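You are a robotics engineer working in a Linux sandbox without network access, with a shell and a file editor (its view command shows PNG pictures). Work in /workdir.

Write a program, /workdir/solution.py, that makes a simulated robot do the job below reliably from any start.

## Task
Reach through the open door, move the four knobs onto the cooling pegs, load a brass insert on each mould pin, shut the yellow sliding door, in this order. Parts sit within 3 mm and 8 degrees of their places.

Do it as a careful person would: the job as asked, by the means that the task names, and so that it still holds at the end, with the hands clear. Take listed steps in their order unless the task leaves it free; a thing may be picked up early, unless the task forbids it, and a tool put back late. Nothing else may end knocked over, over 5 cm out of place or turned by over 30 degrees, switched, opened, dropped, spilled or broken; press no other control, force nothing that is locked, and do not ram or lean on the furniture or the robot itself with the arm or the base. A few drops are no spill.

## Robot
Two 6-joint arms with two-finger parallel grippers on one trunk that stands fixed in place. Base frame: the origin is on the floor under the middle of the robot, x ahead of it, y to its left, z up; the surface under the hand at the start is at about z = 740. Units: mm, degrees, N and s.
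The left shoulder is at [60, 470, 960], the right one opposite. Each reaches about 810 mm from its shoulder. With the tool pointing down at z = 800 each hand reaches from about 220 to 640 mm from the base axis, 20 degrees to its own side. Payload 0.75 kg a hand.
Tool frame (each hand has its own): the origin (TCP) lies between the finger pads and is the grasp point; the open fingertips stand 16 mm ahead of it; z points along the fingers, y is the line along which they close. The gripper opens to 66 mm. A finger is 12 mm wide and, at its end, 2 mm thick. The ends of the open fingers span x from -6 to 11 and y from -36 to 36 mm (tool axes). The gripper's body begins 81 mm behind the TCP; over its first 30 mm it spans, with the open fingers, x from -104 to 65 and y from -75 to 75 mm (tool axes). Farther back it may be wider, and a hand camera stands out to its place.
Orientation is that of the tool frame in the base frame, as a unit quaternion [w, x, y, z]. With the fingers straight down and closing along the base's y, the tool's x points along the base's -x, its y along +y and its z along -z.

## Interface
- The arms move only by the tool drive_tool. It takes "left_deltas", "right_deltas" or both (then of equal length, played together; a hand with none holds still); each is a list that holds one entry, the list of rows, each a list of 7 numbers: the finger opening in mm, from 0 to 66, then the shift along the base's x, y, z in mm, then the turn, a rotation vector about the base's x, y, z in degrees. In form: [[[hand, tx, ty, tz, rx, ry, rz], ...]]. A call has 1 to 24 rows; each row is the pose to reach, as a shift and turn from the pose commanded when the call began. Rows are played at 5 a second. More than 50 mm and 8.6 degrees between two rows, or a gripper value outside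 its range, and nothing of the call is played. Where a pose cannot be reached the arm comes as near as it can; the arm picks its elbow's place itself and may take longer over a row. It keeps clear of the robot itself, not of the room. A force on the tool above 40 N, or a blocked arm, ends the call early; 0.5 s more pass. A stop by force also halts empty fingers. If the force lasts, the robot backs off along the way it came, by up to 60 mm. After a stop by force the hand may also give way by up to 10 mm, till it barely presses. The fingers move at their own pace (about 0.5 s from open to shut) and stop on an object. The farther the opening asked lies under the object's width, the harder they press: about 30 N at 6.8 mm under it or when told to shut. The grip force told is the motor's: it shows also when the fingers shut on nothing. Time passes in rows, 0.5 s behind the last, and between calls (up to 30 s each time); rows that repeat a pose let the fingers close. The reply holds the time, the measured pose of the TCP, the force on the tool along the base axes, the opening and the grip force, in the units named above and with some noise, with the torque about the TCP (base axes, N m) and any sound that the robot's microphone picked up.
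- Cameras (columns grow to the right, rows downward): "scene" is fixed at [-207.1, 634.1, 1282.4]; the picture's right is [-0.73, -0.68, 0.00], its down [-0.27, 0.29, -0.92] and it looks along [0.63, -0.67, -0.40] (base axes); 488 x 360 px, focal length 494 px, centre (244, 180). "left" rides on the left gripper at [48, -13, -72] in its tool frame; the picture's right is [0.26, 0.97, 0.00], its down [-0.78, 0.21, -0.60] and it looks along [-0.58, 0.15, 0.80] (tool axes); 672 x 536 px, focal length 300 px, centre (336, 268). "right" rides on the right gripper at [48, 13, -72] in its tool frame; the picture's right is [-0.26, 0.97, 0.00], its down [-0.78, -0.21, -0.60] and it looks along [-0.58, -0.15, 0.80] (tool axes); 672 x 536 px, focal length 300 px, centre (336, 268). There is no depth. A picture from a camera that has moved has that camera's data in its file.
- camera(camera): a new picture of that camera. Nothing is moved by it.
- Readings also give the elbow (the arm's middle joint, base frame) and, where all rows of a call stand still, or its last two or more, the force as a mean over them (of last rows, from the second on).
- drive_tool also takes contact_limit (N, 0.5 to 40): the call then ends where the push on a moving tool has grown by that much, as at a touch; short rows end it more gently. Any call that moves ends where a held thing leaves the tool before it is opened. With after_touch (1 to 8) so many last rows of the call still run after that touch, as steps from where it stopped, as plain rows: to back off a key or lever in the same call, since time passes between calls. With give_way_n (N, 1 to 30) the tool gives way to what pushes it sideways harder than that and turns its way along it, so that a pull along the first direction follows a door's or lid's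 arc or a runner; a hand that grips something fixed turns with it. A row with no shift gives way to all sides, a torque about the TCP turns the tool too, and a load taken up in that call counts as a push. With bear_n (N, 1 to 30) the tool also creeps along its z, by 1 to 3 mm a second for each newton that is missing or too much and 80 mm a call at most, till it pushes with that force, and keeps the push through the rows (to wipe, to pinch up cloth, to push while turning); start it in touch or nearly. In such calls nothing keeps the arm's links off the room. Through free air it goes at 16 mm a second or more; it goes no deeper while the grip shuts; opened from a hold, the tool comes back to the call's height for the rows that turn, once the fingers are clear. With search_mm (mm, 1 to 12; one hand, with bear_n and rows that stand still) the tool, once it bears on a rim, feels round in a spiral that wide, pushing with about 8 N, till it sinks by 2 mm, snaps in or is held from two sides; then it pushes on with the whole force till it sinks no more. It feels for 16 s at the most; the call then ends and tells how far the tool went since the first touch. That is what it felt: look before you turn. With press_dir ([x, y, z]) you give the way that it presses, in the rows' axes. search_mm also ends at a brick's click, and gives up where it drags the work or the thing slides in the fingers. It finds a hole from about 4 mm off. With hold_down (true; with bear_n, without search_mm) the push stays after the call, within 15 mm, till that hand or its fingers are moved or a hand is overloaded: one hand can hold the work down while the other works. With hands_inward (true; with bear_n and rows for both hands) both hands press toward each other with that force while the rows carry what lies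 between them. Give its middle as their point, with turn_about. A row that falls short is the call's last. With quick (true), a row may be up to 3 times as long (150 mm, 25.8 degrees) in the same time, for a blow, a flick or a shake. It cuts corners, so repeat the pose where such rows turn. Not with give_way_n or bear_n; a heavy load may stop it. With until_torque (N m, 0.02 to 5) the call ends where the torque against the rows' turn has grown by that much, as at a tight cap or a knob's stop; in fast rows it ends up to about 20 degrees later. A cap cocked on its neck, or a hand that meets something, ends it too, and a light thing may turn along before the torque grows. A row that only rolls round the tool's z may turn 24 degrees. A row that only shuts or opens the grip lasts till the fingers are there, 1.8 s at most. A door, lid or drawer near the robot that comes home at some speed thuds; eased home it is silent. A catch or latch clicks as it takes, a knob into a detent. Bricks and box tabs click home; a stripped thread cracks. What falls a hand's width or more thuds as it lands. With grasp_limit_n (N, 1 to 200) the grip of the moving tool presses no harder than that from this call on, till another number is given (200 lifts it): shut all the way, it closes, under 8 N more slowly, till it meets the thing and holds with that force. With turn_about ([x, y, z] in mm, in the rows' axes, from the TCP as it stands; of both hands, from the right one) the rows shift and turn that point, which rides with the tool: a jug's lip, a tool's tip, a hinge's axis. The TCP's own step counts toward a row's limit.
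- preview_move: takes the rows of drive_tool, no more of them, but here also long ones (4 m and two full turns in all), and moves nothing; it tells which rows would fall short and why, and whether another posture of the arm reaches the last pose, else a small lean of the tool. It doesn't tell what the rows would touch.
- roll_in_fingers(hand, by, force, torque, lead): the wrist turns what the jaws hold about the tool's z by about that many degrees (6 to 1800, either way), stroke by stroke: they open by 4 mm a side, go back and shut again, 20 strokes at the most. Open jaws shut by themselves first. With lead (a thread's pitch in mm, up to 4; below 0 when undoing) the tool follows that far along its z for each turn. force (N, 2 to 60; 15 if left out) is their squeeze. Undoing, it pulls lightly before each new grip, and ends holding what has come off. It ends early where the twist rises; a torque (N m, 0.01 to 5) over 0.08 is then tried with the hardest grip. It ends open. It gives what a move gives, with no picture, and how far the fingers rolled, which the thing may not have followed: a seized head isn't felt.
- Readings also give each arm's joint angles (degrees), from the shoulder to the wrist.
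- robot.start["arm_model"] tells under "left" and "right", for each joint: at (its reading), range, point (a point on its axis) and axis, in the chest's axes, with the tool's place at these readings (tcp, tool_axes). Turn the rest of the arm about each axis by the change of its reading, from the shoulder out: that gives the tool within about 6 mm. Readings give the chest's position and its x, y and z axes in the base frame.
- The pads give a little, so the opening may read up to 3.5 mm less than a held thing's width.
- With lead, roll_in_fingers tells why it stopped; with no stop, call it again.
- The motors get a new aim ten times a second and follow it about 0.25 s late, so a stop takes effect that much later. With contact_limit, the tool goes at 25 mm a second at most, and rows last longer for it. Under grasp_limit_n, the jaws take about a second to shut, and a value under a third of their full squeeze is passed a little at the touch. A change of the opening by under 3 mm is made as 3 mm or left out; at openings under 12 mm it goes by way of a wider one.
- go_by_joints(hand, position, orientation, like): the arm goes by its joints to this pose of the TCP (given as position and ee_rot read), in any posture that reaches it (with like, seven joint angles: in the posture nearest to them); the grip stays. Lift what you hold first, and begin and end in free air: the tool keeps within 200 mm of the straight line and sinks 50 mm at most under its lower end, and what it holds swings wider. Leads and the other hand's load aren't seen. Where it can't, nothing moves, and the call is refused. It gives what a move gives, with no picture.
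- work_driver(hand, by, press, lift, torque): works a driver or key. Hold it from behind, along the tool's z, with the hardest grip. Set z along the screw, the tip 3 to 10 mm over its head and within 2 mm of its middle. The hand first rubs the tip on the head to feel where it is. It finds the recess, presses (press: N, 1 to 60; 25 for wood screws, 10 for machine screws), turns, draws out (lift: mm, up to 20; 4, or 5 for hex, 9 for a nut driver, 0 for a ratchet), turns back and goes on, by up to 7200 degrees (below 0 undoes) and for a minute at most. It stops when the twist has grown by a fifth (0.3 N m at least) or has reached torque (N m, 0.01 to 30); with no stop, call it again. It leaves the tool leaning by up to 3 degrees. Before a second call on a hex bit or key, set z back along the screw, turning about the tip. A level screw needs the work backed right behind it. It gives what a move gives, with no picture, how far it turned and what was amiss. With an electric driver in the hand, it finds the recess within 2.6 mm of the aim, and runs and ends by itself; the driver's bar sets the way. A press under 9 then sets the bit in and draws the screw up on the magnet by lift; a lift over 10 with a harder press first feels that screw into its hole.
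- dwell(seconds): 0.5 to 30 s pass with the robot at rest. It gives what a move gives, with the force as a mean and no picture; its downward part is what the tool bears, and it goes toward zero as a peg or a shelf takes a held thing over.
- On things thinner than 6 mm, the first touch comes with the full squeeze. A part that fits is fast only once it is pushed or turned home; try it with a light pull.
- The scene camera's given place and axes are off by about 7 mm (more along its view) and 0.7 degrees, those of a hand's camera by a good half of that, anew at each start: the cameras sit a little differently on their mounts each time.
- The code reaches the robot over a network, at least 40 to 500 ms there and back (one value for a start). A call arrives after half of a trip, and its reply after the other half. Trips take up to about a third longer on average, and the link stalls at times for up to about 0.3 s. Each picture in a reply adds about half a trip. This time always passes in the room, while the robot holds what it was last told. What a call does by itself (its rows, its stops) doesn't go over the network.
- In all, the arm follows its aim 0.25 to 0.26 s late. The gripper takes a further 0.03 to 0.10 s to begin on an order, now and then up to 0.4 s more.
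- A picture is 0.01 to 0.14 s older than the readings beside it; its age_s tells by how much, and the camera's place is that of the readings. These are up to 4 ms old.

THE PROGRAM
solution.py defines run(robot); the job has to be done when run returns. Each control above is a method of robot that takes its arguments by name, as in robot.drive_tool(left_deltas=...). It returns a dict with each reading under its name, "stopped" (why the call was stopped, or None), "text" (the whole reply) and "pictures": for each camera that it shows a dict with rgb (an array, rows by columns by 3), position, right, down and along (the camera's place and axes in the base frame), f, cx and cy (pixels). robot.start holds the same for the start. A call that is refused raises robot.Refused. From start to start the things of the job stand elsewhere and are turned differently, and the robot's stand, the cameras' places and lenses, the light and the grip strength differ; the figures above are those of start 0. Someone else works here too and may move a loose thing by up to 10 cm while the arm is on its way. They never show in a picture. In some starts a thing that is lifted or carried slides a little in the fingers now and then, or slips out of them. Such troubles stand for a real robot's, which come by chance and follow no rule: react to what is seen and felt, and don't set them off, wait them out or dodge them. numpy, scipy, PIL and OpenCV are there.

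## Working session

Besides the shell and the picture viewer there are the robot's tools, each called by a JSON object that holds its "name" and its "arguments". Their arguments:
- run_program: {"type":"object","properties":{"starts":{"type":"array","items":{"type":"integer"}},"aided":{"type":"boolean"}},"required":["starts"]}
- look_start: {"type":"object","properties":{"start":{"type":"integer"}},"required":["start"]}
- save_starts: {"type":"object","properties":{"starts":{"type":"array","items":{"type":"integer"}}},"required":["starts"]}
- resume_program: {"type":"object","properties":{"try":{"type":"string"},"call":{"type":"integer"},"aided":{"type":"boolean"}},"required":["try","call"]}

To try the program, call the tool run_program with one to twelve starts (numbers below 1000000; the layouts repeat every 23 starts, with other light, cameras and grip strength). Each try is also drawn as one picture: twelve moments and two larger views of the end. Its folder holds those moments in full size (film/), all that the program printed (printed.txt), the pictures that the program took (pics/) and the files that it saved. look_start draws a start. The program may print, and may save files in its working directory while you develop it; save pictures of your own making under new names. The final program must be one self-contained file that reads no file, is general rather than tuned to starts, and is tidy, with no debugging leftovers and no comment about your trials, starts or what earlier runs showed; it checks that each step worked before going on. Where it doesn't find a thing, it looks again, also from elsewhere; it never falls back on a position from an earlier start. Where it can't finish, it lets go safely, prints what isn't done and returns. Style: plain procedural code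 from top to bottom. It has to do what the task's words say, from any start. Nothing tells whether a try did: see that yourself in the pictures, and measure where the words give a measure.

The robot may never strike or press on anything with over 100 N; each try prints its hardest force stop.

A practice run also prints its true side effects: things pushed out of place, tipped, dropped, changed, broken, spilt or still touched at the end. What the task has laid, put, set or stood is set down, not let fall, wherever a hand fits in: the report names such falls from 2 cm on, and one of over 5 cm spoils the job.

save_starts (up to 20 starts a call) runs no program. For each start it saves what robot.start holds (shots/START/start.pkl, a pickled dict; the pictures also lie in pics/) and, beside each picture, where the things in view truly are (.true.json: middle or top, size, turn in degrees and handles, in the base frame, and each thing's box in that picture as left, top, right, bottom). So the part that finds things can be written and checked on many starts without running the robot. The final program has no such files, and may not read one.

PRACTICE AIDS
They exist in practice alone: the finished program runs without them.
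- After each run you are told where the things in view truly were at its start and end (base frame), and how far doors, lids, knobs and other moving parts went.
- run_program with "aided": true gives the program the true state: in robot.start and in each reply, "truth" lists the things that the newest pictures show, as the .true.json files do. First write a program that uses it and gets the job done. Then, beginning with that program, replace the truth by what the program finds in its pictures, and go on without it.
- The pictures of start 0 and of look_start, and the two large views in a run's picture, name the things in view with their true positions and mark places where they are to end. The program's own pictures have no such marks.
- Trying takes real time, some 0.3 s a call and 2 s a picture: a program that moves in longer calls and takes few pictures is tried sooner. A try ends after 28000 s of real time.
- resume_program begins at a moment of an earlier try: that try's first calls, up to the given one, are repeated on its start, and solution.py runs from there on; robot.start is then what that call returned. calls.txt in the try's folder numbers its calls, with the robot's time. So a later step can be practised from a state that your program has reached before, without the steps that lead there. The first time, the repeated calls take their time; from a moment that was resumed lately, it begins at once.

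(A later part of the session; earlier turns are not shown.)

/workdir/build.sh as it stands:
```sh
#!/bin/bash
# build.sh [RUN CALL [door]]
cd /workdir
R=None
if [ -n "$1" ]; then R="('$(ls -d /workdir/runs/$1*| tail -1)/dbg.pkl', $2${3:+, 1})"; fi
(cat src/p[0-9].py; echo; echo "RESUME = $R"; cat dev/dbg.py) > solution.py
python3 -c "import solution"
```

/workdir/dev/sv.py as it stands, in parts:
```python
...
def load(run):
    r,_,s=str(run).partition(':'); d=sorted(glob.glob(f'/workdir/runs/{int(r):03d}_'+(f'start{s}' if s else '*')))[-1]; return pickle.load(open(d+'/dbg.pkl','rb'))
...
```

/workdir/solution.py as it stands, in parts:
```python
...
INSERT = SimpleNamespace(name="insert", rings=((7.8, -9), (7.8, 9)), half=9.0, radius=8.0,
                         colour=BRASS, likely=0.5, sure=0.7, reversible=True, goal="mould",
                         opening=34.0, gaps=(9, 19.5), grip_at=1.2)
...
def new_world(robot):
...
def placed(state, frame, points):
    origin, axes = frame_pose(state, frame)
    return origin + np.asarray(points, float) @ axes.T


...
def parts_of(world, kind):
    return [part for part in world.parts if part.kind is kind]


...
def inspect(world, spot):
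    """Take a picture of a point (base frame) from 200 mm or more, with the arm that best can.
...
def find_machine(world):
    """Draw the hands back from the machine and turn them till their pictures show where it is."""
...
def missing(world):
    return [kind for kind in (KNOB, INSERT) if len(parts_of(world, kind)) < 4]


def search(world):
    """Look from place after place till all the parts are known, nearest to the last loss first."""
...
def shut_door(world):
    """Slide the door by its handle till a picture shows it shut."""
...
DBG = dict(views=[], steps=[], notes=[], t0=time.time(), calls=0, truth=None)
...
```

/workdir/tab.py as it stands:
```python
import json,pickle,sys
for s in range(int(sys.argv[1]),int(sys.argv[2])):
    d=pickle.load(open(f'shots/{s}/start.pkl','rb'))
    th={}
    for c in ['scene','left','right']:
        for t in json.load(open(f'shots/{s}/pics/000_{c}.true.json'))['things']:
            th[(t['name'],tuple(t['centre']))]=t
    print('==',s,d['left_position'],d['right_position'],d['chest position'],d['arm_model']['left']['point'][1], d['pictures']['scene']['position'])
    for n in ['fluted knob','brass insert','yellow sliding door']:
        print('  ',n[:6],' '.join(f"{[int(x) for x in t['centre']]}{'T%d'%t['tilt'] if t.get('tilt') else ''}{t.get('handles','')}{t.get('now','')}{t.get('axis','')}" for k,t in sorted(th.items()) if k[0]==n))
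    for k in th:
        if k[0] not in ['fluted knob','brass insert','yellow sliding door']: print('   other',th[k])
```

```bash
cd /workdir/dev; python3 - <<'E'
from sv import *
D=load('17:5')
seen={}
for i,v in enumerate(D['views']):
    for t in v['truth'] or []:
        if 'insert' in t['name']:
            k=tuple(np.round(t['centre']).astype(int))
            seen.setdefault(k,[]).append(i)
for k,v in seen.items(): print(k,v[:20],len(v))
print(D['views'][-1]['state'][24:])
E
cd ..; python3 tab.py 5 6; python3 tab.py 28 29; head -60 runs/017_start5/printed.txt
```

```text
(np.int64(310), np.int64(208), np.int64(749)) [0, 1, 2, 3, 4, 5, 6, 7, 8, 9, 10, 11, 12, 13, 14, 15, 16, 17, 18, 19] 55
(np.int64(325), np.int64(-71), np.int64(749)) [0, 1, 2, 3, 4, 5, 6, 7, 8, 9, 10, 11, 12, 13, 14, 15, 16, 17, 18, 19] 48
(np.int64(363), np.int64(-13), np.int64(747)) [0, 1, 2, 3, 4, 5, 6, 7, 8, 9, 10, 11, 12, 13, 14, 15, 16, 17, 18, 19] 62
(np.int64(468), np.int64(113), np.int64(749)) [11, 75] 2
(np.int64(325), np.int64(-69), np.int64(786)) [48] 1
(np.int64(565), np.int64(-155), np.int64(878)) [49] 1
(np.int64(564), np.int64(-154), np.int64(871)) [50] 1
(np.int64(567), np.int64(-153), np.int64(844)) [51, 52, 53, 54, 55, 56, 57, 58, 59, 60, 61, 62, 63, 64, 65, 66, 67, 68, 69, 70] 77
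(np.int64(309), np.int64(208), np.int64(785)) [55] 1
(np.int64(481), np.int64(-66), np.int64(881)) [56] 1
(np.int64(480), np.int64(-66), np.int64(870)) [57] 1
(np.int64(483), np.int64(-67), np.int64(845)) [58] 1
(np.int64(483), np.int64(-67), np.int64(844)) [59, 60, 61, 62, 63, 64, 65, 66, 67, 68, 69, 70, 71, 72, 73, 74, 75, 76, 77, 78] 69
(np.int64(362), np.int64(-15), np.int64(782)) [62] 1
(np.int64(482), np.int64(-154), np.int64(885)) [63] 1
(np.int64(482), np.int64(-152), np.int64(870)) [64] 1
(np.int64(483), np.int64(-153), np.int64(844)) [65, 66, 67, 68, 69, 70, 71, 72, 73, 74, 75, 76, 77, 78, 79, 80, 81, 82, 83, 84] 63
[ 522.7 -111.3   -0.5   -0.4   -0.2   -0.    -0.9   -0.4    0.1   -0.6    0.2    0.1   -0.8   -0.2   -0.2]
== 5 [349.1, 49.9, 1032.7] [286.3, -208.3, 1133.7] [-0.1, 0.0, 959.9] [60.0, 470.0, 0.0] [-303.6  462.8 1173.9]
   fluted [483, -153, 849] [483, -66, 849] [549, -85, 849] [567, -153, 849]
   brass  [310, 208, 749] [325, -71, 749] [363, -13, 747]T90
   yellow [444, 273, 1003][[399.0, 125.0, 930.0]]395.0[0.0, 1.0, 0.0]
== 28 [351.7, 43.6, 1032.5] [307.7, -173.8, 1054.6] [0.3, -0.0, 960.2] [60.0, 470.0, 0.0] [-129.4  598.9 1169.1]
   fluted [483, -154, 849] [483, -67, 849] [549, -85, 849] [567, -154, 849]
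   brass  [310, 208, 749] [325, -71, 749] [363, -13, 747]T90
   yellow [444, 273, 1003][[399.0, 125.0, 930.0]]395.0[0.0, 1.0, 0.0]
[6] view 0 left 106/181 44/55 39/39 112/116 123/158 K0 I3
[6] view 1 right 182/301 91/128 182/184 101/107 46/46 K1 I3
[6] view 2 left 32/67 62/91 0/0 111/115 136/139 K2 I3
[6] view 3 right 38/75 137/170 184/184 0/0 0/0 K2 I3
[11] view 4 right 173/255 134/186 0/0 0/0 24/39 K4 I3
[15] view 5 left 0/0 0/0 0/0 88/92 61/79 K4 I3
[19] view 6 left 144/268 75/81 13/13 109/111 56/60 K4 I3
[25] view 7 right 187/267 55/66 9/9 23/25 79/89 K4 I3
[28] view 8 right 44/64 0/0 91/91 0/0 0/0 K4 I3
[31] view 9 left 0/0 0/0 0/0 0/0 63/64 K4 I3
[34] view 10 right 0/0 0/0 34/35 0/0 0/0 K4 I3
[38] view 11 right 153/186 49/57 0/0 0/0 56/60 K4 I3
[41] view 12 right 64/122 16/16 58/58 0/0 0/0 K4 I3
[44] view 13 right 90/131 39/47 0/0 0/0 0/0 K4 I3
[46] view 14 right 22/42 17/19 0/0 143/152 109/136 K4 I3
[48] view 15 right 175/246 130/150 159/163 0/0 32/32 K4 I3
Setback: not all inserts were found.
[50] job 1.7 right knob [ 481.1 -153.4  849. ] [ 0. -0.  1.] ('cooling', (-193.0, -155.0, 752.0)) [ 0.  0. -1.]
[54] view 16 right 129/172 105/115 0/0 30/45 0/0 K4 I3
[58] at grip [ 0.2 -0.4  0.7]
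[59] view 17 right 82/104 90/100 0/0 9/13 0/0 K4 I3
[61] gap 41.6 [ 2.2 -1.3  7.1]
[63] view 18 right 108/129 92/103 2/2 29/39 0/0 K4 I3 held [ 2.9 -0.4  5.7] 2.5 -0.1 score 0.79 shown 1.00 ERR [-0.7 -1.1  1.1] tilt 1 1
[63] put ('cooling', (-193.0, -155.0, 752.0)) 0.0 [-0. -0. -1.]
[66] view 19 right 36/74 85/89 65/66 0/0 0/0 K4 I3 held [ 2.8 -0.5  5.9] 2.6 -0.1 score 1.15 shown 1.00 ERR [-1.8 -0.3  1.4] tilt 1 1
[68] view 20 right 33/69 38/39 59/59 0/0 0/0 K4 I3 held [ 2.9 -0.5  5.8] 2.9 -0.2 score 1.17 shown 1.00 ERR [-1.8  0.1  1.5] tilt 0 1
[68] lower [  2.1   0.9 -26.5] 0 [1.6 1.2 0.3] [-2.5 -2.3  1.6]
[69] lower [ -1.5  -1.  -18.8] 0 [-0.4 -0.3  0. ] [-2.1 -2.3  0.3]
[70] lower [ -0.3   0.2 -17.6] 0 [-0.7 -0.6 -0.6] [-0.3 -0.4  1.2]
[71] lower [ -0.1   0.3 -15. ] 0 [-0.3  0.1  0. ] [-1.3 -2.7  1.7]
[72] lower [ -0.8  -0.2 -13.4] 0 [-0.4  0.3  0.5] [-2.3 -1.7  2.6]
[73] lower [ -1.   -0.8 -10.3] 0 [-0.9  0.3  0. ] [-1.7 -2.5  0.8]
[74] lower [-0.9 -0.8 -8.2] 0 [-0.5  0.5  0. ] [-1.1 -2.6  2.2]
[75] lower [-1.1 -0.6 -5.2] 0 [-0.3  1.   0.7] [ 0.1 -1.3  2.3]
[76] lower [-1.  -0.5 -2.2] 0 [-1.3  0.2  0.1] [-3.  -2.7  2.6]
[77] lower [-1.5 -0.5 -1.6] 1 [-0.6  1.1 -0. ] [-5.9 -5.2 14. ]
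[79] view 21 right 29/63 3/3 54/54 0/0 0/0 K4 I3 held [ 3.  -0.4  6.3] 3.5 -0.2 score 1.20 shown 1.00 ERR [-1.2  0.6  1.1] tilt 3 1
[79] down [-0.  -0.4 -1.1] [-1.7 -1.3  7.4]
[82] view 22 right 42/90 44/44 72/72 0/0 0/0 K4 I3
[82] job 2.2 right knob [479.8 -66.4 849.1] [ 0. -0.  1.] ('cooling', (-193.0, -225.0, 752.0)) [ 0.2  0.3 -0.9]
[85] view 23 right 121/147 74/83 0/0 3/3 13/13 K4 I3
[91] at grip [-0.4  0.8  1.2]
[92] view 24 right 122/153 53/62 0/0 24/24 0/0 K4 I3
[94] gap 40.8 [ 0.1 -0.1  7.7]
[96] view 25 right 69/98 64/70 0/0 5/7 22/24 K4 I3 held [ 0.2 -0.3  6.2] -23.9 0.1 score 0.98 shown 1.00 ERR [ 0.3 -0.4  0.6] tilt 6 1
[96] put ('cooling', (-193.0, -225.0, 752.0)) 0.0 [ 0.1 -0.4 -0.9]
[99] view 26 right 4/10 0/0 45/49 0/0 0/0 K4 I3 held [ 0.8 -0.5  6.9] -17.1 0.3 score 0.94 shown 1.00 ERR [-0.7 -0.8 -0.4] tilt 10 8
[101] view 27 right 6/9 0/0 26/28 0/0 0/0 K4 I3 held [ 0.8 -0.5  6.7] -18.4 0.2 score 1.08 shown 1.00 ERR [-1.  -0.6  0.6] tilt 0 1
[101] lower [  0.5   1.9 -30.6] 0 [-1.8 -0.7 -1. ] [ 3.3  2.7 -3.1]
[102] lower [  0.4  -1.3 -24.5] 0 [-0.4 -0.6  0.1] [-3.  -2.6  0.7]
[103] lower [  0.9   0.4 -17.4] 0 [-0.1 -1.2  0.1] [-1.2 -1.4  1.7]
[104] lower [  0.5   0.6 -16.7] 0 [ 0.4 -0.6  0.5] [-1.9 -1.5  1.7]
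[105] lower [ -0.8  -0.8 -14.5] 0 [-0.4 -1.   0.2] [-3.2 -1.1  0.9]
[106] lower [ -0.4  -0.3 -16. ] 0 [ 0.1 -0.6  0.1] [ 3.5  2.6 -4.3]
[107] lower [ -0.7   0.7 -15. ] 0 [0.6 0.2 0.5] [-2.4 -1.5  0.7]
[108] lower [  0.9   0.9 -11.6] 0 [1.  0.9 0.9] [-3.6 -2.7  1.2]
[109] lower [ 1.   0.2 -8.2] 0 [-0.5 -0.8  0.2] [-2.7 -3.1  1.5]
[110] lower [ 1.2  0.2 -4.3] 0 [-0.3 -0.5  0.1] [-3.6 -4.4  0.6]
[111] lower [ 1.3  0.6 -1.9] 0 [-0.1 -0.2  0.1] [-5.7 -3.2  5.3]
[113] view 28 right 2/2 0/0 40/51 0/0 0/0 K4 I3 held [ 0.9 -0.4  6.3] -19.0 0.1 score 1.03 shown 1.00 ERR [-1.3 -1.2  0.2] tilt 4 4
```

```bash
cd /workdir/dev; python3 sv.py 17:5 11 75 -n; cd ..; python3 tab.py 0 23 | grep -v fluted
```

```text
11 call 38 right gap 66.0 state [-1.1 -0.2 -0.2  2.8  0.9  3.5  2.1  3.4 -0.6  0.1 -0.2  0.2] [ 522.4 -110.    -0.4   -0.2   -0.1    0.1   -0.1   -0.2    0.1    0.1    0.2    0.2   -0.5   -3.6   -0.1]
     find insert [661.  271.1 749. ] -> [661.7 268.5 747.8] [1.0, 0.0, 0.0] 0.63 0.42
     find insert [658.  265.1 749. ] -> [661.4 268.4 747.8] [1.0, 0.0, 0.0] 0.64 0.42
     find insert [667.  274.1 749. ] -> [662.1 268.5 747.8] [1.0, -0.0, 0.0] 0.63 0.42
     find insert [688.  270.9 749. ] -> [682.5 268.4 747.8] [1.0, 0.01, 0.0] 0.59 0.42
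     find insert [670. 268. 749.] -> [663.9 268.7 747.8] [1.0, -0.0, 0.0] 0.60 0.42
     find insert [712.  267.8 749. ] -> [712.5 267.7 747.8] [1.0, -0.01, 0.0] 0.59 0.40
     find insert [724.  267.7 749. ] -> [729.7 267.7 747.8] [1.0, -0.01, 0.0] 0.58 0.40
     find insert [718.  270.7 749. ] -> [712.9 267.7 747.8] [1.0, -0.0, 0.0] 0.60 0.40
     find insert [703.  267.8 749. ] -> [707.3 267.9 747.8] [1.0, -0.01, 0.0] 0.58 0.40
     find insert [694.  267.9 749. ] -> [688.4 268.5 747.8] [1.0, 0.01, 0.0] 0.59 0.42
     find insert [652.  271.2 749. ] -> [658.1 267.9 747.8] [1.0, 0.01, 0.0] 0.52 0.32
      T fluted knob [483.0, -66.0, 849.0] 0 -90.0
      T brass insert [310.0, 208.0, 749.0] 0 -126.0
      T fluted knob [483.0, -153.0, 849.0] 0 -90.0
      T brass insert [325.0, -71.0, 749.0] 0 147.0
      T fluted knob [549.0, -85.0, 849.0] 0 -101.0
      T brass insert [363.0, -13.0, 747.0] 90 -90.0
      T fluted knob [567.0, -153.0, 849.0] 0 -90.0
      T brass insert [468.0, 113.0, 749.0] 0 25.0
      T yellow sliding door [444.0, 273.0, 1003.0] None None
75 call 316 right gap 65.8 state [-1.1 -0.2  0.   2.5  0.7  3.8  2.2  3.1 -0.9  0.  -0.3  0. ] [ 522.3 -110.5   -0.4   -0.4   -0.1    0.1   -0.4   -0.1    0.2   -0.1   -0.5    0.    -0.3   -3.5   -0.1]
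     check insert [480.1 -67.4 843.9] -> [480.  -66.5 844. ] [-0.0, 0.0, 1.0] 1.20 1.00
     find insert [663.8 270.6 749. ] -> [663.4 269.5 747.8] [1.0, 0.0, -0.0] 0.70 0.40
     find insert [660.8 264.6 749. ] -> [663.3 269.4 747.8] [1.0, -0.0, -0.0] 0.70 0.40
     find insert [669.8 273.6 749. ] -> [663.6 269.5 747.8] [1.0, -0.0, -0.0] 0.70 0.42
     find insert [678.8 270.5 749. ] -> [673.5 269.2 747.8] [1.0, -0.02, -0.0] 0.61 0.40
     find insert [687.8 270.5 749. ] -> [682.1 269.  747.8] [1.0, 0.0, 0.0] 0.58 0.40
     find insert [693.8 273.4 749. ] -> [688.  269.2 747.8] [1.0, 0.01, 0.0] 0.59 0.40
     find insert [672.8 267.6 749. ] -> [666.7 269.8 747.8] [1.0, -0.01, -0.0] 0.62 0.42
     find insert [702.8 270.4 749. ] -> [701.5 269.1 747.8] [1.0, -0.0, 0.0] 0.60 0.40
     find insert [657.8 273.7 749. ] -> [663.2 269.2 747.8] [1.0, -0.0, -0.0] 0.71 0.40
     find insert [696.8 267.4 749. ] -> [701.1 269.  747.8] [1.0, -0.0, 0.0] 0.60 0.40
     find insert [714.8 267.3 749. ] -> [715.8 268.8 747.8] [1.0, -0.02, -0.0] 0.59 0.40
     find insert [711.8 273.3 749. ] -> [716.  268.8 747.8] [1.0, -0.02, -0.0] 0.59 0.40
     find insert [654.8 267.7 749. ] -> [661.2 268.1 747.8] [-0.95, 0.33, -0.0] 0.52 0.38
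     find insert [681.8 264.5 749. ] -> [677.3 269.1 747.8] [1.0, -0.02, -0.0] 0.60 0.40
      T fluted knob [333.0, -335.0, 766.0] 0 142.0
      T brass insert [483.0, -67.0, 844.0] 0 105.0
      T fluted knob [332.0, -265.0, 766.0] 0 -110.0
      T brass insert [567.0, -153.0, 844.0] 0 95.0
      T fluted knob [333.0, -405.0, 766.0] 0 -171.0
      T brass insert [483.0, -153.0, 844.0] 180 102.0
      T fluted knob [333.0, -195.0, 766.0] 0 -8.0
      T brass insert [468.0, 113.0, 749.0] 0 25.0
      T yellow sliding door [444.0, 273.0, 1003.0] None None
== 0 [276.3, 85.9, 1060.9] [261.3, -123.6, 1098.9] [0.0, 0.1, 960.0] [60.0, 470.0, 0.0] [-207.1  634.1 1282.4]
   brass  [268, -87, 761] [278, 313, 749] [363, 145, 747]T90 [387, 54, 763]
   yellow [394, 373, 1003][[349.0, 225.0, 930.0]]395.0[0.0, 1.0, 0.0]
== 1 [336.1, 246.2, 1077.9] [287.8, -29.0, 1062.9] [0.1, 0.1, 959.8] [60.0, 470.0, 0.0] [-341.   535.6 1446.3]
   brass  [271, 307, 761] [282, 216, 761] [319, 289, 749] [350, 374, 749]
   yellow [394, 473, 1003][[349.0, 325.0, 930.0]]395.0[0.0, 1.0, 0.0]
== 2 [305.6, 177.6, 1034.3] [338.4, -101.7, 1033.3] [0.0, -0.1, 959.9] [60.0, 470.0, 0.0] [-975.5 -951.4 1651.3]
   brass  [315, 331, 749] [358, 244, 747]T90 [368, 327, 749] [394, 126, 763]
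   yellow [394, 423, 1003][[349.0, 275.0, 930.0]]395.0[0.0, 1.0, 0.0]
== 3 [351.0, 48.1, 1032.1] [350.4, -229.0, 1029.7] [0.2, 0.1, 959.8] [60.0, 470.0, 0.0] [-489.   724.2 1431.4]
   brass  [276, -130, 749] [326, 4, 749] [327, 87, 749] [374, 75, 749]
   yellow [394, 273, 1003][[349.0, 125.0, 930.0]]395.0[0.0, 1.0, 0.0]
   other {'name': 'leaflet', 'centre': [494.0, -571.0, 873.0], 'size': [420.0, 193.0, 265.0], 'yaw': -83.0, 'tilt': 0, 'foot_top_z': [740.0, 1005.0], 'box': [0, 181, 295, 508]}
== 4 [283.8, 54.8, 1130.6] [284.5, -210.1, 1149.3] [0.0, 0.1, 959.9] [60.0, 470.0, 0.0] [  -51.  -1021.2  1299.9]
   brass  [305, 216, 749] [308, 83, 761] [388, -146, 749] [406, 36, 749]
   yellow [444, 273, 1003][[399.0, 125.0, 930.0]]395.0[0.0, 1.0, 0.0]
== 5 [349.1, 49.9, 1032.7] [286.3, -208.3, 1133.7] [-0.1, 0.0, 959.9] [60.0, 470.0, 0.0] [-303.6  462.8 1173.9]
   brass  [310, 208, 749] [325, -71, 749] [363, -13, 747]T90
   yellow [444, 273, 1003][[399.0, 125.0, 930.0]]395.0[0.0, 1.0, 0.0]
== 6 [274.0, 91.6, 1071.8] [264.0, -116.8, 1081.4] [-0.0, 0.1, 960.0] [60.0, 470.0, 0.0] [-699.8 -813.5 1429.7]
   brass  [327, 183, 749] [346, 59, 749] [348, 149, 749]T180 [355, 304, 749]
   yellow [394, 373, 1003][[349.0, 225.0, 930.0]]395.0[0.0, 1.0, 0.0]
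== 7 [340.1, 91.8, 1032.9] [302.7, -183.2, 1062.7] [-0.0, -0.2, 959.8] [60.0, 470.0, 0.0] [-228.9  598.  1206.2]
   brass  [324, 37, 749] [340, -134, 749] [392, 111, 763]
   yellow [394, 323, 1003][[349.0, 175.0, 930.0]]395.0[0.0, 1.0, 0.0]
== 8 [273.3, 95.3, 1075.9] [333.6, -117.3, 1033.3] [0.2, 0.0, 960.0] [60.0, 470.0, 0.0] [ -69.8  699.2 1291. ]
   brass  [316, 250, 749] [335, 55, 749] [355, 91, 749] [359, 152, 749]
   yellow [394, 373, 1003][[349.0, 225.0, 930.0]]395.0[0.0, 1.0, 0.0]
   other {'name': 'leaflet', 'centre': [434.0, -506.0, 873.0], 'size': [420.0, 193.0, 265.0], 'yaw': -97.0, 'tilt': 0, 'foot_top_z': [740.0, 1005.0], 'box': [0, 184, 254, 484]}
== 9 [333.9, 116.3, 1033.6] [275.1, -86.9, 1079.6] [0.1, -0.1, 960.0] [60.0, 470.0, 0.0] [-375.   515.4 1298.7]
   brass  [261, 317, 749] [338, -73, 749] [375, -23, 749] [394, -120, 763]
   yellow [394, 373, 1003][[349.0, 225.0, 930.0]]395.0[0.0, 1.0, 0.0]
== 10 [279.5, 78.1, 1092.8] [318.5, -151.7, 1057.5] [-0.1, 0.0, 959.9] [60.0, 470.0, 0.0] [-125.4   37.4 1508.2]
   brass  [281, -63, 749] [341, -119, 749]
   yellow [394, 323, 1003][[349.0, 175.0, 930.0]]395.0[0.0, 1.0, 0.0]
== 11 [294.9, 196.4, 1098.6] [284.2, -48.7, 1071.4] [0.0, 0.1, 959.9] [60.0, 470.0, 0.0] [-165.9 -821.1 1338.7]
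   brass  [261, 417, 749] [324, 37, 749] [340, 396, 749] [366, 243, 749]
   yellow [394, 473, 1003][[349.0, 325.0, 930.0]]395.0[0.0, 1.0, 0.0]
== 12 [261.9, 123.1, 1101.4] [316.9, -158.5, 1034.1] [0.1, -0.1, 959.8] [60.0, 470.0, 0.0] [-245.8  633.9 1214.1]
   brass  [287, -34, 749] [322, 100, 749] [350, 40, 749] [352, 160, 747]T90
   yellow [394, 373, 1003][[349.0, 225.0, 930.0]]395.0[0.0, 1.0, 0.0]
   other {'name': 'leaflet', 'centre': [488.0, -478.0, 873.0], 'size': [420.0, 193.0, 265.0], 'yaw': -88.0, 'tilt': 0, 'foot_top_z': [740.0, 1005.0], 'box': [3, 212, 296, 504]}
== 13 [269.2, 108.1, 1096.5] [265.2, -116.0, 1095.5] [-0.0, -0.0, 960.1] [60.0, 470.0, 0.0] [-132.8  744.6 1857.7]
   brass  [277, 24, 749] [280, 304, 749] [321, 117, 749] [351, 301, 749]
   yellow [394, 373, 1003][[349.0, 225.0, 930.0]]395.0[0.0, 1.0, 0.0]
== 14 [294.4, 195.0, 1073.1] [345.3, -74.5, 1033.1] [0.1, -0.1, 960.0] [60.0, 470.0, 0.0] [   77.6 -1015.6  1137. ]
   brass  [272, 79, 749] [331, 24, 749] [361, 145, 749] [368, 347, 749]
   yellow [394, 423, 1003][[349.0, 275.0, 930.0]]395.0[0.0, 1.0, 0.0]
   other {'name': 'leaflet', 'centre': [510.0, -425.0, 873.0], 'size': [420.0, 193.0, 265.0], 'yaw': -87.0, 'tilt': 0, 'foot_top_z': [740.0, 1005.0], 'box': [12, 214, 300, 498]}
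== 15 [315.2, 157.8, 1076.2] [312.1, -164.8, 1071.3] [-0.1, -0.0, 960.0] [60.0, 470.0, 0.0] [-156.  -935.1 1243.2]
   brass  [320, 296, 749] [325, 82, 749] [349, -78, 749] [396, 2, 763]
   yellow [394, 373, 1003][[349.0, 225.0, 930.0]]395.0[0.0, 1.0, 0.0]
   other {'name': 'leaflet', 'centre': [493.0, -462.0, 873.0], 'size': [420.0, 193.0, 265.0], 'yaw': -82.0, 'tilt': 0, 'foot_top_z': [740.0, 1005.0], 'box': [3, 150, 320, 449]}
== 16 [278.3, 80.4, 1058.1] [290.8, -201.9, 1058.8] [0.0, 0.0, 959.8] [60.0, 470.0, 0.0] [   58.8 -1109.3  1177.6]
   brass  [264, -23, 749] [266, 260, 749] [313, 257, 749] [367, 96, 749]
   yellow [394, 323, 1003][[349.0, 175.0, 930.0]]395.0[0.0, 1.0, 0.0]
== 17 [272.1, 97.9, 1082.8] [316.6, -156.6, 1034.0] [-0.0, 0.0, 960.0] [60.0, 470.0, 0.0] [-328.9  520.3 1316.1]
   brass  [301, -32, 747]T90 [350, -60, 749] [398, 130, 763]
   yellow [394, 373, 1003][[349.0, 225.0, 930.0]]395.0[0.0, 1.0, 0.0]
   other {'name': 'leaflet', 'centre': [526.0, -446.0, 873.0], 'size': [420.0, 193.0, 265.0], 'yaw': -90.0, 'tilt': 0, 'foot_top_z': [740.0, 1005.0], 'box': [0, 226, 327, 521]}
== 18 [271.9, 99.7, 1101.1] [273.8, -92.6, 1072.2] [-0.1, 0.0, 960.0] [60.0, 470.0, 0.0] [-121.8   29.4 1508.9]
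   brass  [316, 80, 749] [343, 298, 749] [355, 153, 749] [394, 92, 763]
   yellow [394, 373, 1003][[349.0, 225.0, 930.0]]395.0[0.0, 1.0, 0.0]
== 19 [307.1, 177.0, 1128.8] [280.6, -68.7, 1054.0] [-0.1, 0.2, 960.0] [60.0, 470.0, 0.0] [-337.7 1554.3 2329. ]
   brass  [293, 290, 761] [311, 199, 749] [321, 18, 749] [336, -35, 749]
   yellow [394, 423, 1003][[349.0, 275.0, 930.0]]395.0[0.0, 1.0, 0.0]
   other {'name': 'leaflet', 'centre': [395.0, -432.0, 873.0], 'size': [420.0, 193.0, 265.0], 'yaw': -101.0, 'tilt': 0, 'foot_top_z': [740.0, 1005.0], 'box': [0, 163, 277, 426]}
== 20 [280.8, 71.9, 1127.2] [319.6, -268.9, 1104.9] [0.1, -0.1, 960.1] [60.0, 470.0, 0.0] [   20.4 -1101.   1115.3]
   brass  [292, 203, 749] [333, 20, 761] [410, 149, 749] [447, 25, 763]
   yellow [444, 273, 1003][[399.0, 125.0, 930.0]]395.0[0.0, 1.0, 0.0]
== 21 [318.7, 152.7, 1033.7] [324.5, -140.2, 1033.5] [-0.1, -0.1, 960.1] [60.0, 470.0, 0.0] [-126.    29.8 1501.9]
   brass  [284, 321, 749] [330, 296, 749] [357, -76, 749]
   yellow [394, 373, 1003][[349.0, 225.0, 930.0]]395.0[0.0, 1.0, 0.0]
   other {'name': 'leaflet', 'centre': [435.0, -473.0, 873.0], 'size': [420.0, 193.0, 265.0], 'yaw': -98.0, 'tilt': 0, 'foot_top_z': [740.0, 1005.0], 'box': [0, 183, 280, 476]}
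== 22 [336.3, 245.8, 1034.6] [342.8, -77.6, 1032.6] [-0.0, -0.1, 960.0] [60.0, 470.0, 0.0] [-115.9   12.7 1512.5]
   brass  [276, 409, 749] [354, 375, 749] [387, 187, 763] [394, 78, 763]
   yellow [394, 473, 1003][[349.0, 325.0, 930.0]]395.0[0.0, 1.0, 0.0]
   other {'name': 'leaflet', 'centre': [496.0, -392.0, 873.0], 'size': [420.0, 193.0, 265.0], 'yaw': -78.0, 'tilt': 0, 'foot_top_z': [740.0, 1005.0], 'box': [0, 168, 308, 536]}
```

View /workdir/pics/sv.png

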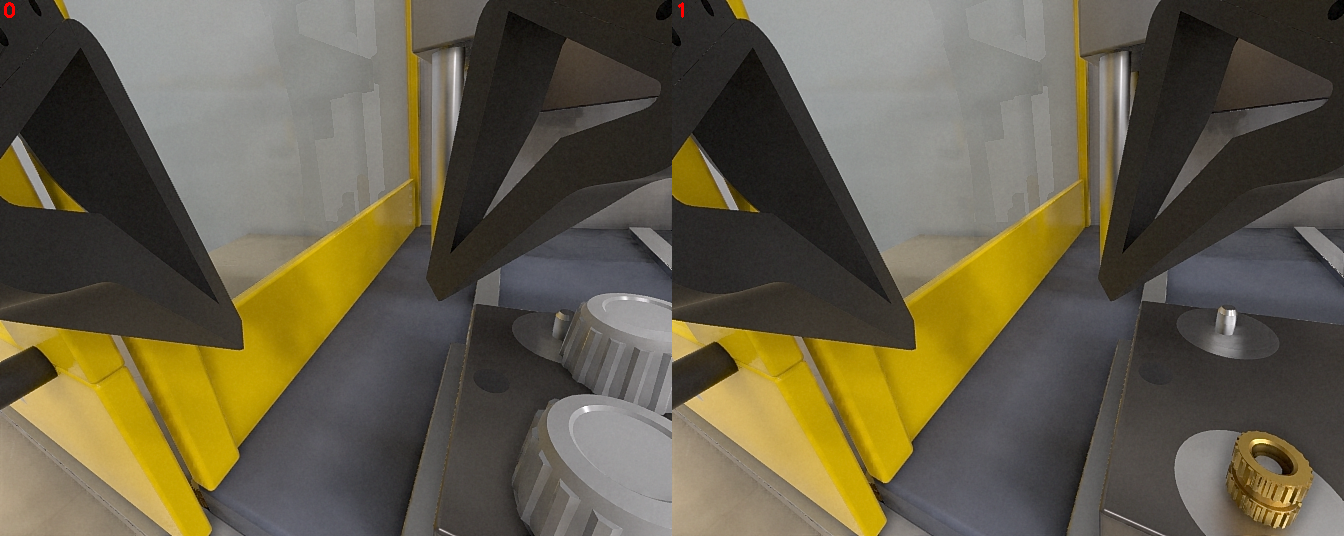

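{"name": "look_start", "arguments": {"start": 5}}

```text
time_s: 0.0
left_position: [349.1, 49.9, 1032.7]
left_ee_rot: [-0.006, 0.002, 1.0, 0.006]
left_wrist_force: [-0.1, -0.4, 0.5]
left_wrist_torque: [-0.01, 0.02, 0.01]
left_finger_gap: 66.0
left_finger_force: 0.1
left_joint angles: [55.4, 34.7, 0.0, 43.9, 0.2, 102.5, 55.2]
left_elbow: [185.1, 289.1, 1173.3]
right_position: [286.3, -208.3, 1133.7]
right_ee_rot: [-0.004, -0.001, 1.0, -0.005]
right_wrist_force: [0.0, -0.4, 0.3]
right_wrist_torque: [0.0, 0.02, -0.02]
right_finger_gap: 66.0
right_finger_force: 0.2
right_joint angles: [49.2, -0.5, 0.0, 76.4, 0.0, 104.8, 49.1]
right_elbow: [97.0, -427.1, 1260.0]
chest position: [-0.1, 0.0, 959.9]
chest axes: [[1.0, 0.0004, 0.0], [-0.0004, 1.0, 0.0], [0.0, 0.0, 1.0]]
pictures: runs/018_start5/pics/000_scene.png, runs/018_start5/pics/000_right.png, runs/018_start5/pics/000_left.png
```

View /workdir/runs/018_start5/pics/000_scene.png

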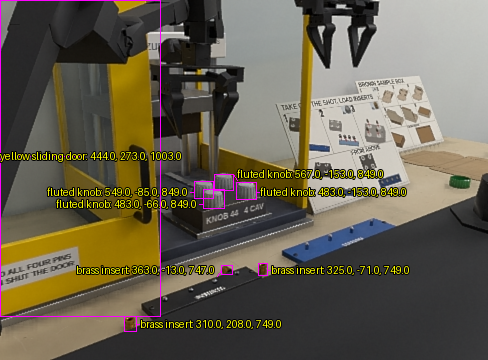

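View /workdir/runs/017_start5/film.png

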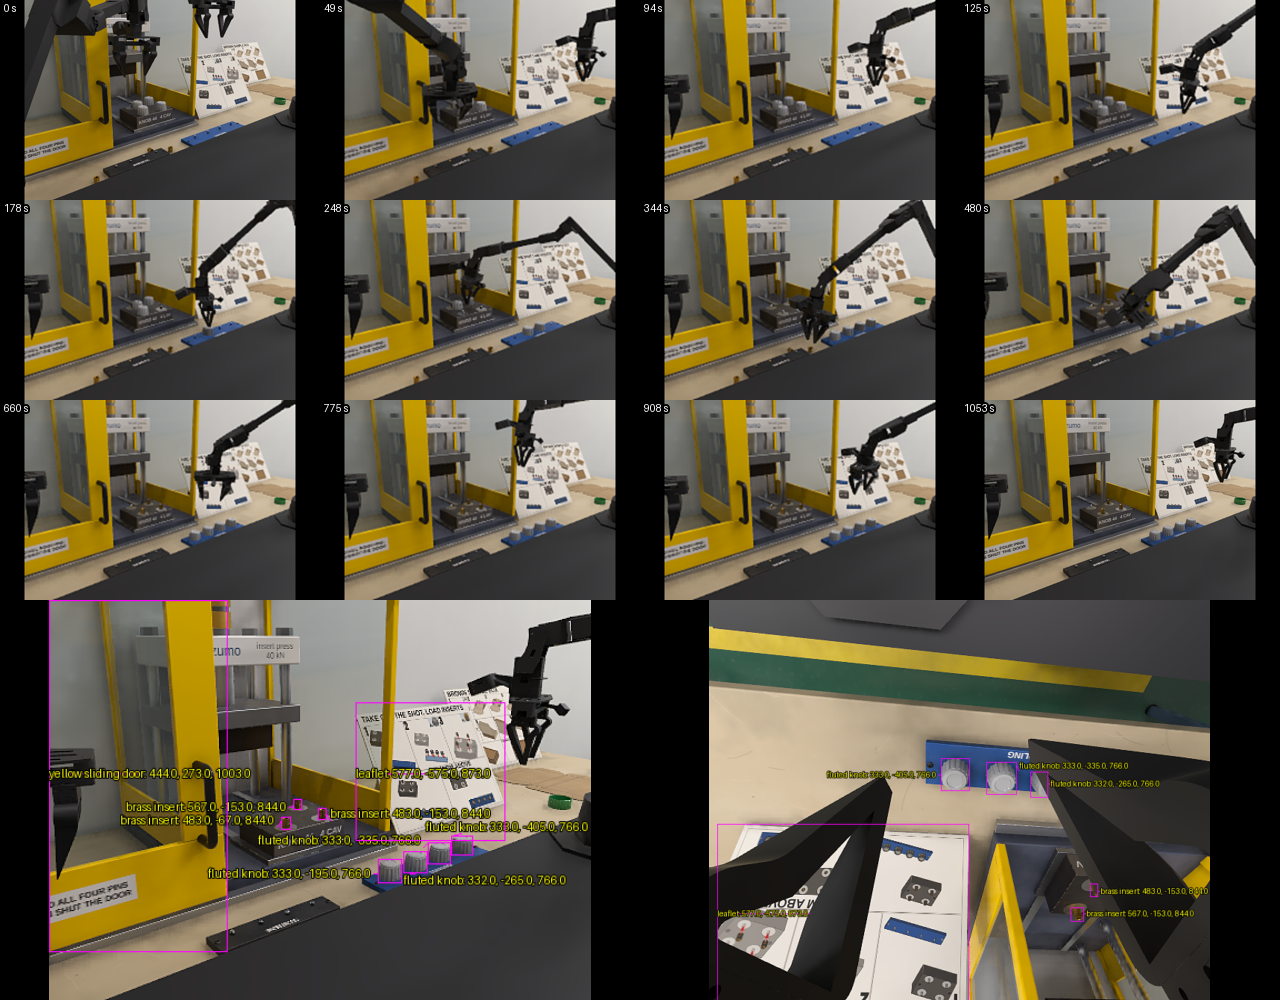

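```bash
cd /workdir; ./build.sh; cat >> solution.py <<'E'

def _run(robot):
    world = new_world(robot)
    find_machine(world)
    seen = {}
    def note(tag):
        for v in DBG['views']:
            for t in v['truth'] or []:
                if 'insert' in t['name'] and tuple(t['centre']) not in seen:
                    seen[tuple(t['centre'])] = 1
                    print('TRUTH', tag, np.array(t['centre']) - np.append(world.state[24:26], 0), t['tilt'])
    try: search(world)
    except Setback as e: print(e)
    note('open')
    if missing(world):
        shut_door(world)
        for p in [(-40, 260, 740), (-20, 400, 740), (60, 300, 740)]:
            try: print('inspect', p, inspect(world, placed(world.state, 'machine', p)) is not None)
            except Setback as e: print(e)
        note('shut')
    for p in parts_of(world, INSERT): print('PART', p.centre - np.append(world.state[24:26], 0), p.axis)
_N, NOTE = NOTE, lambda *a: None
E
```

```text
(no output)
```

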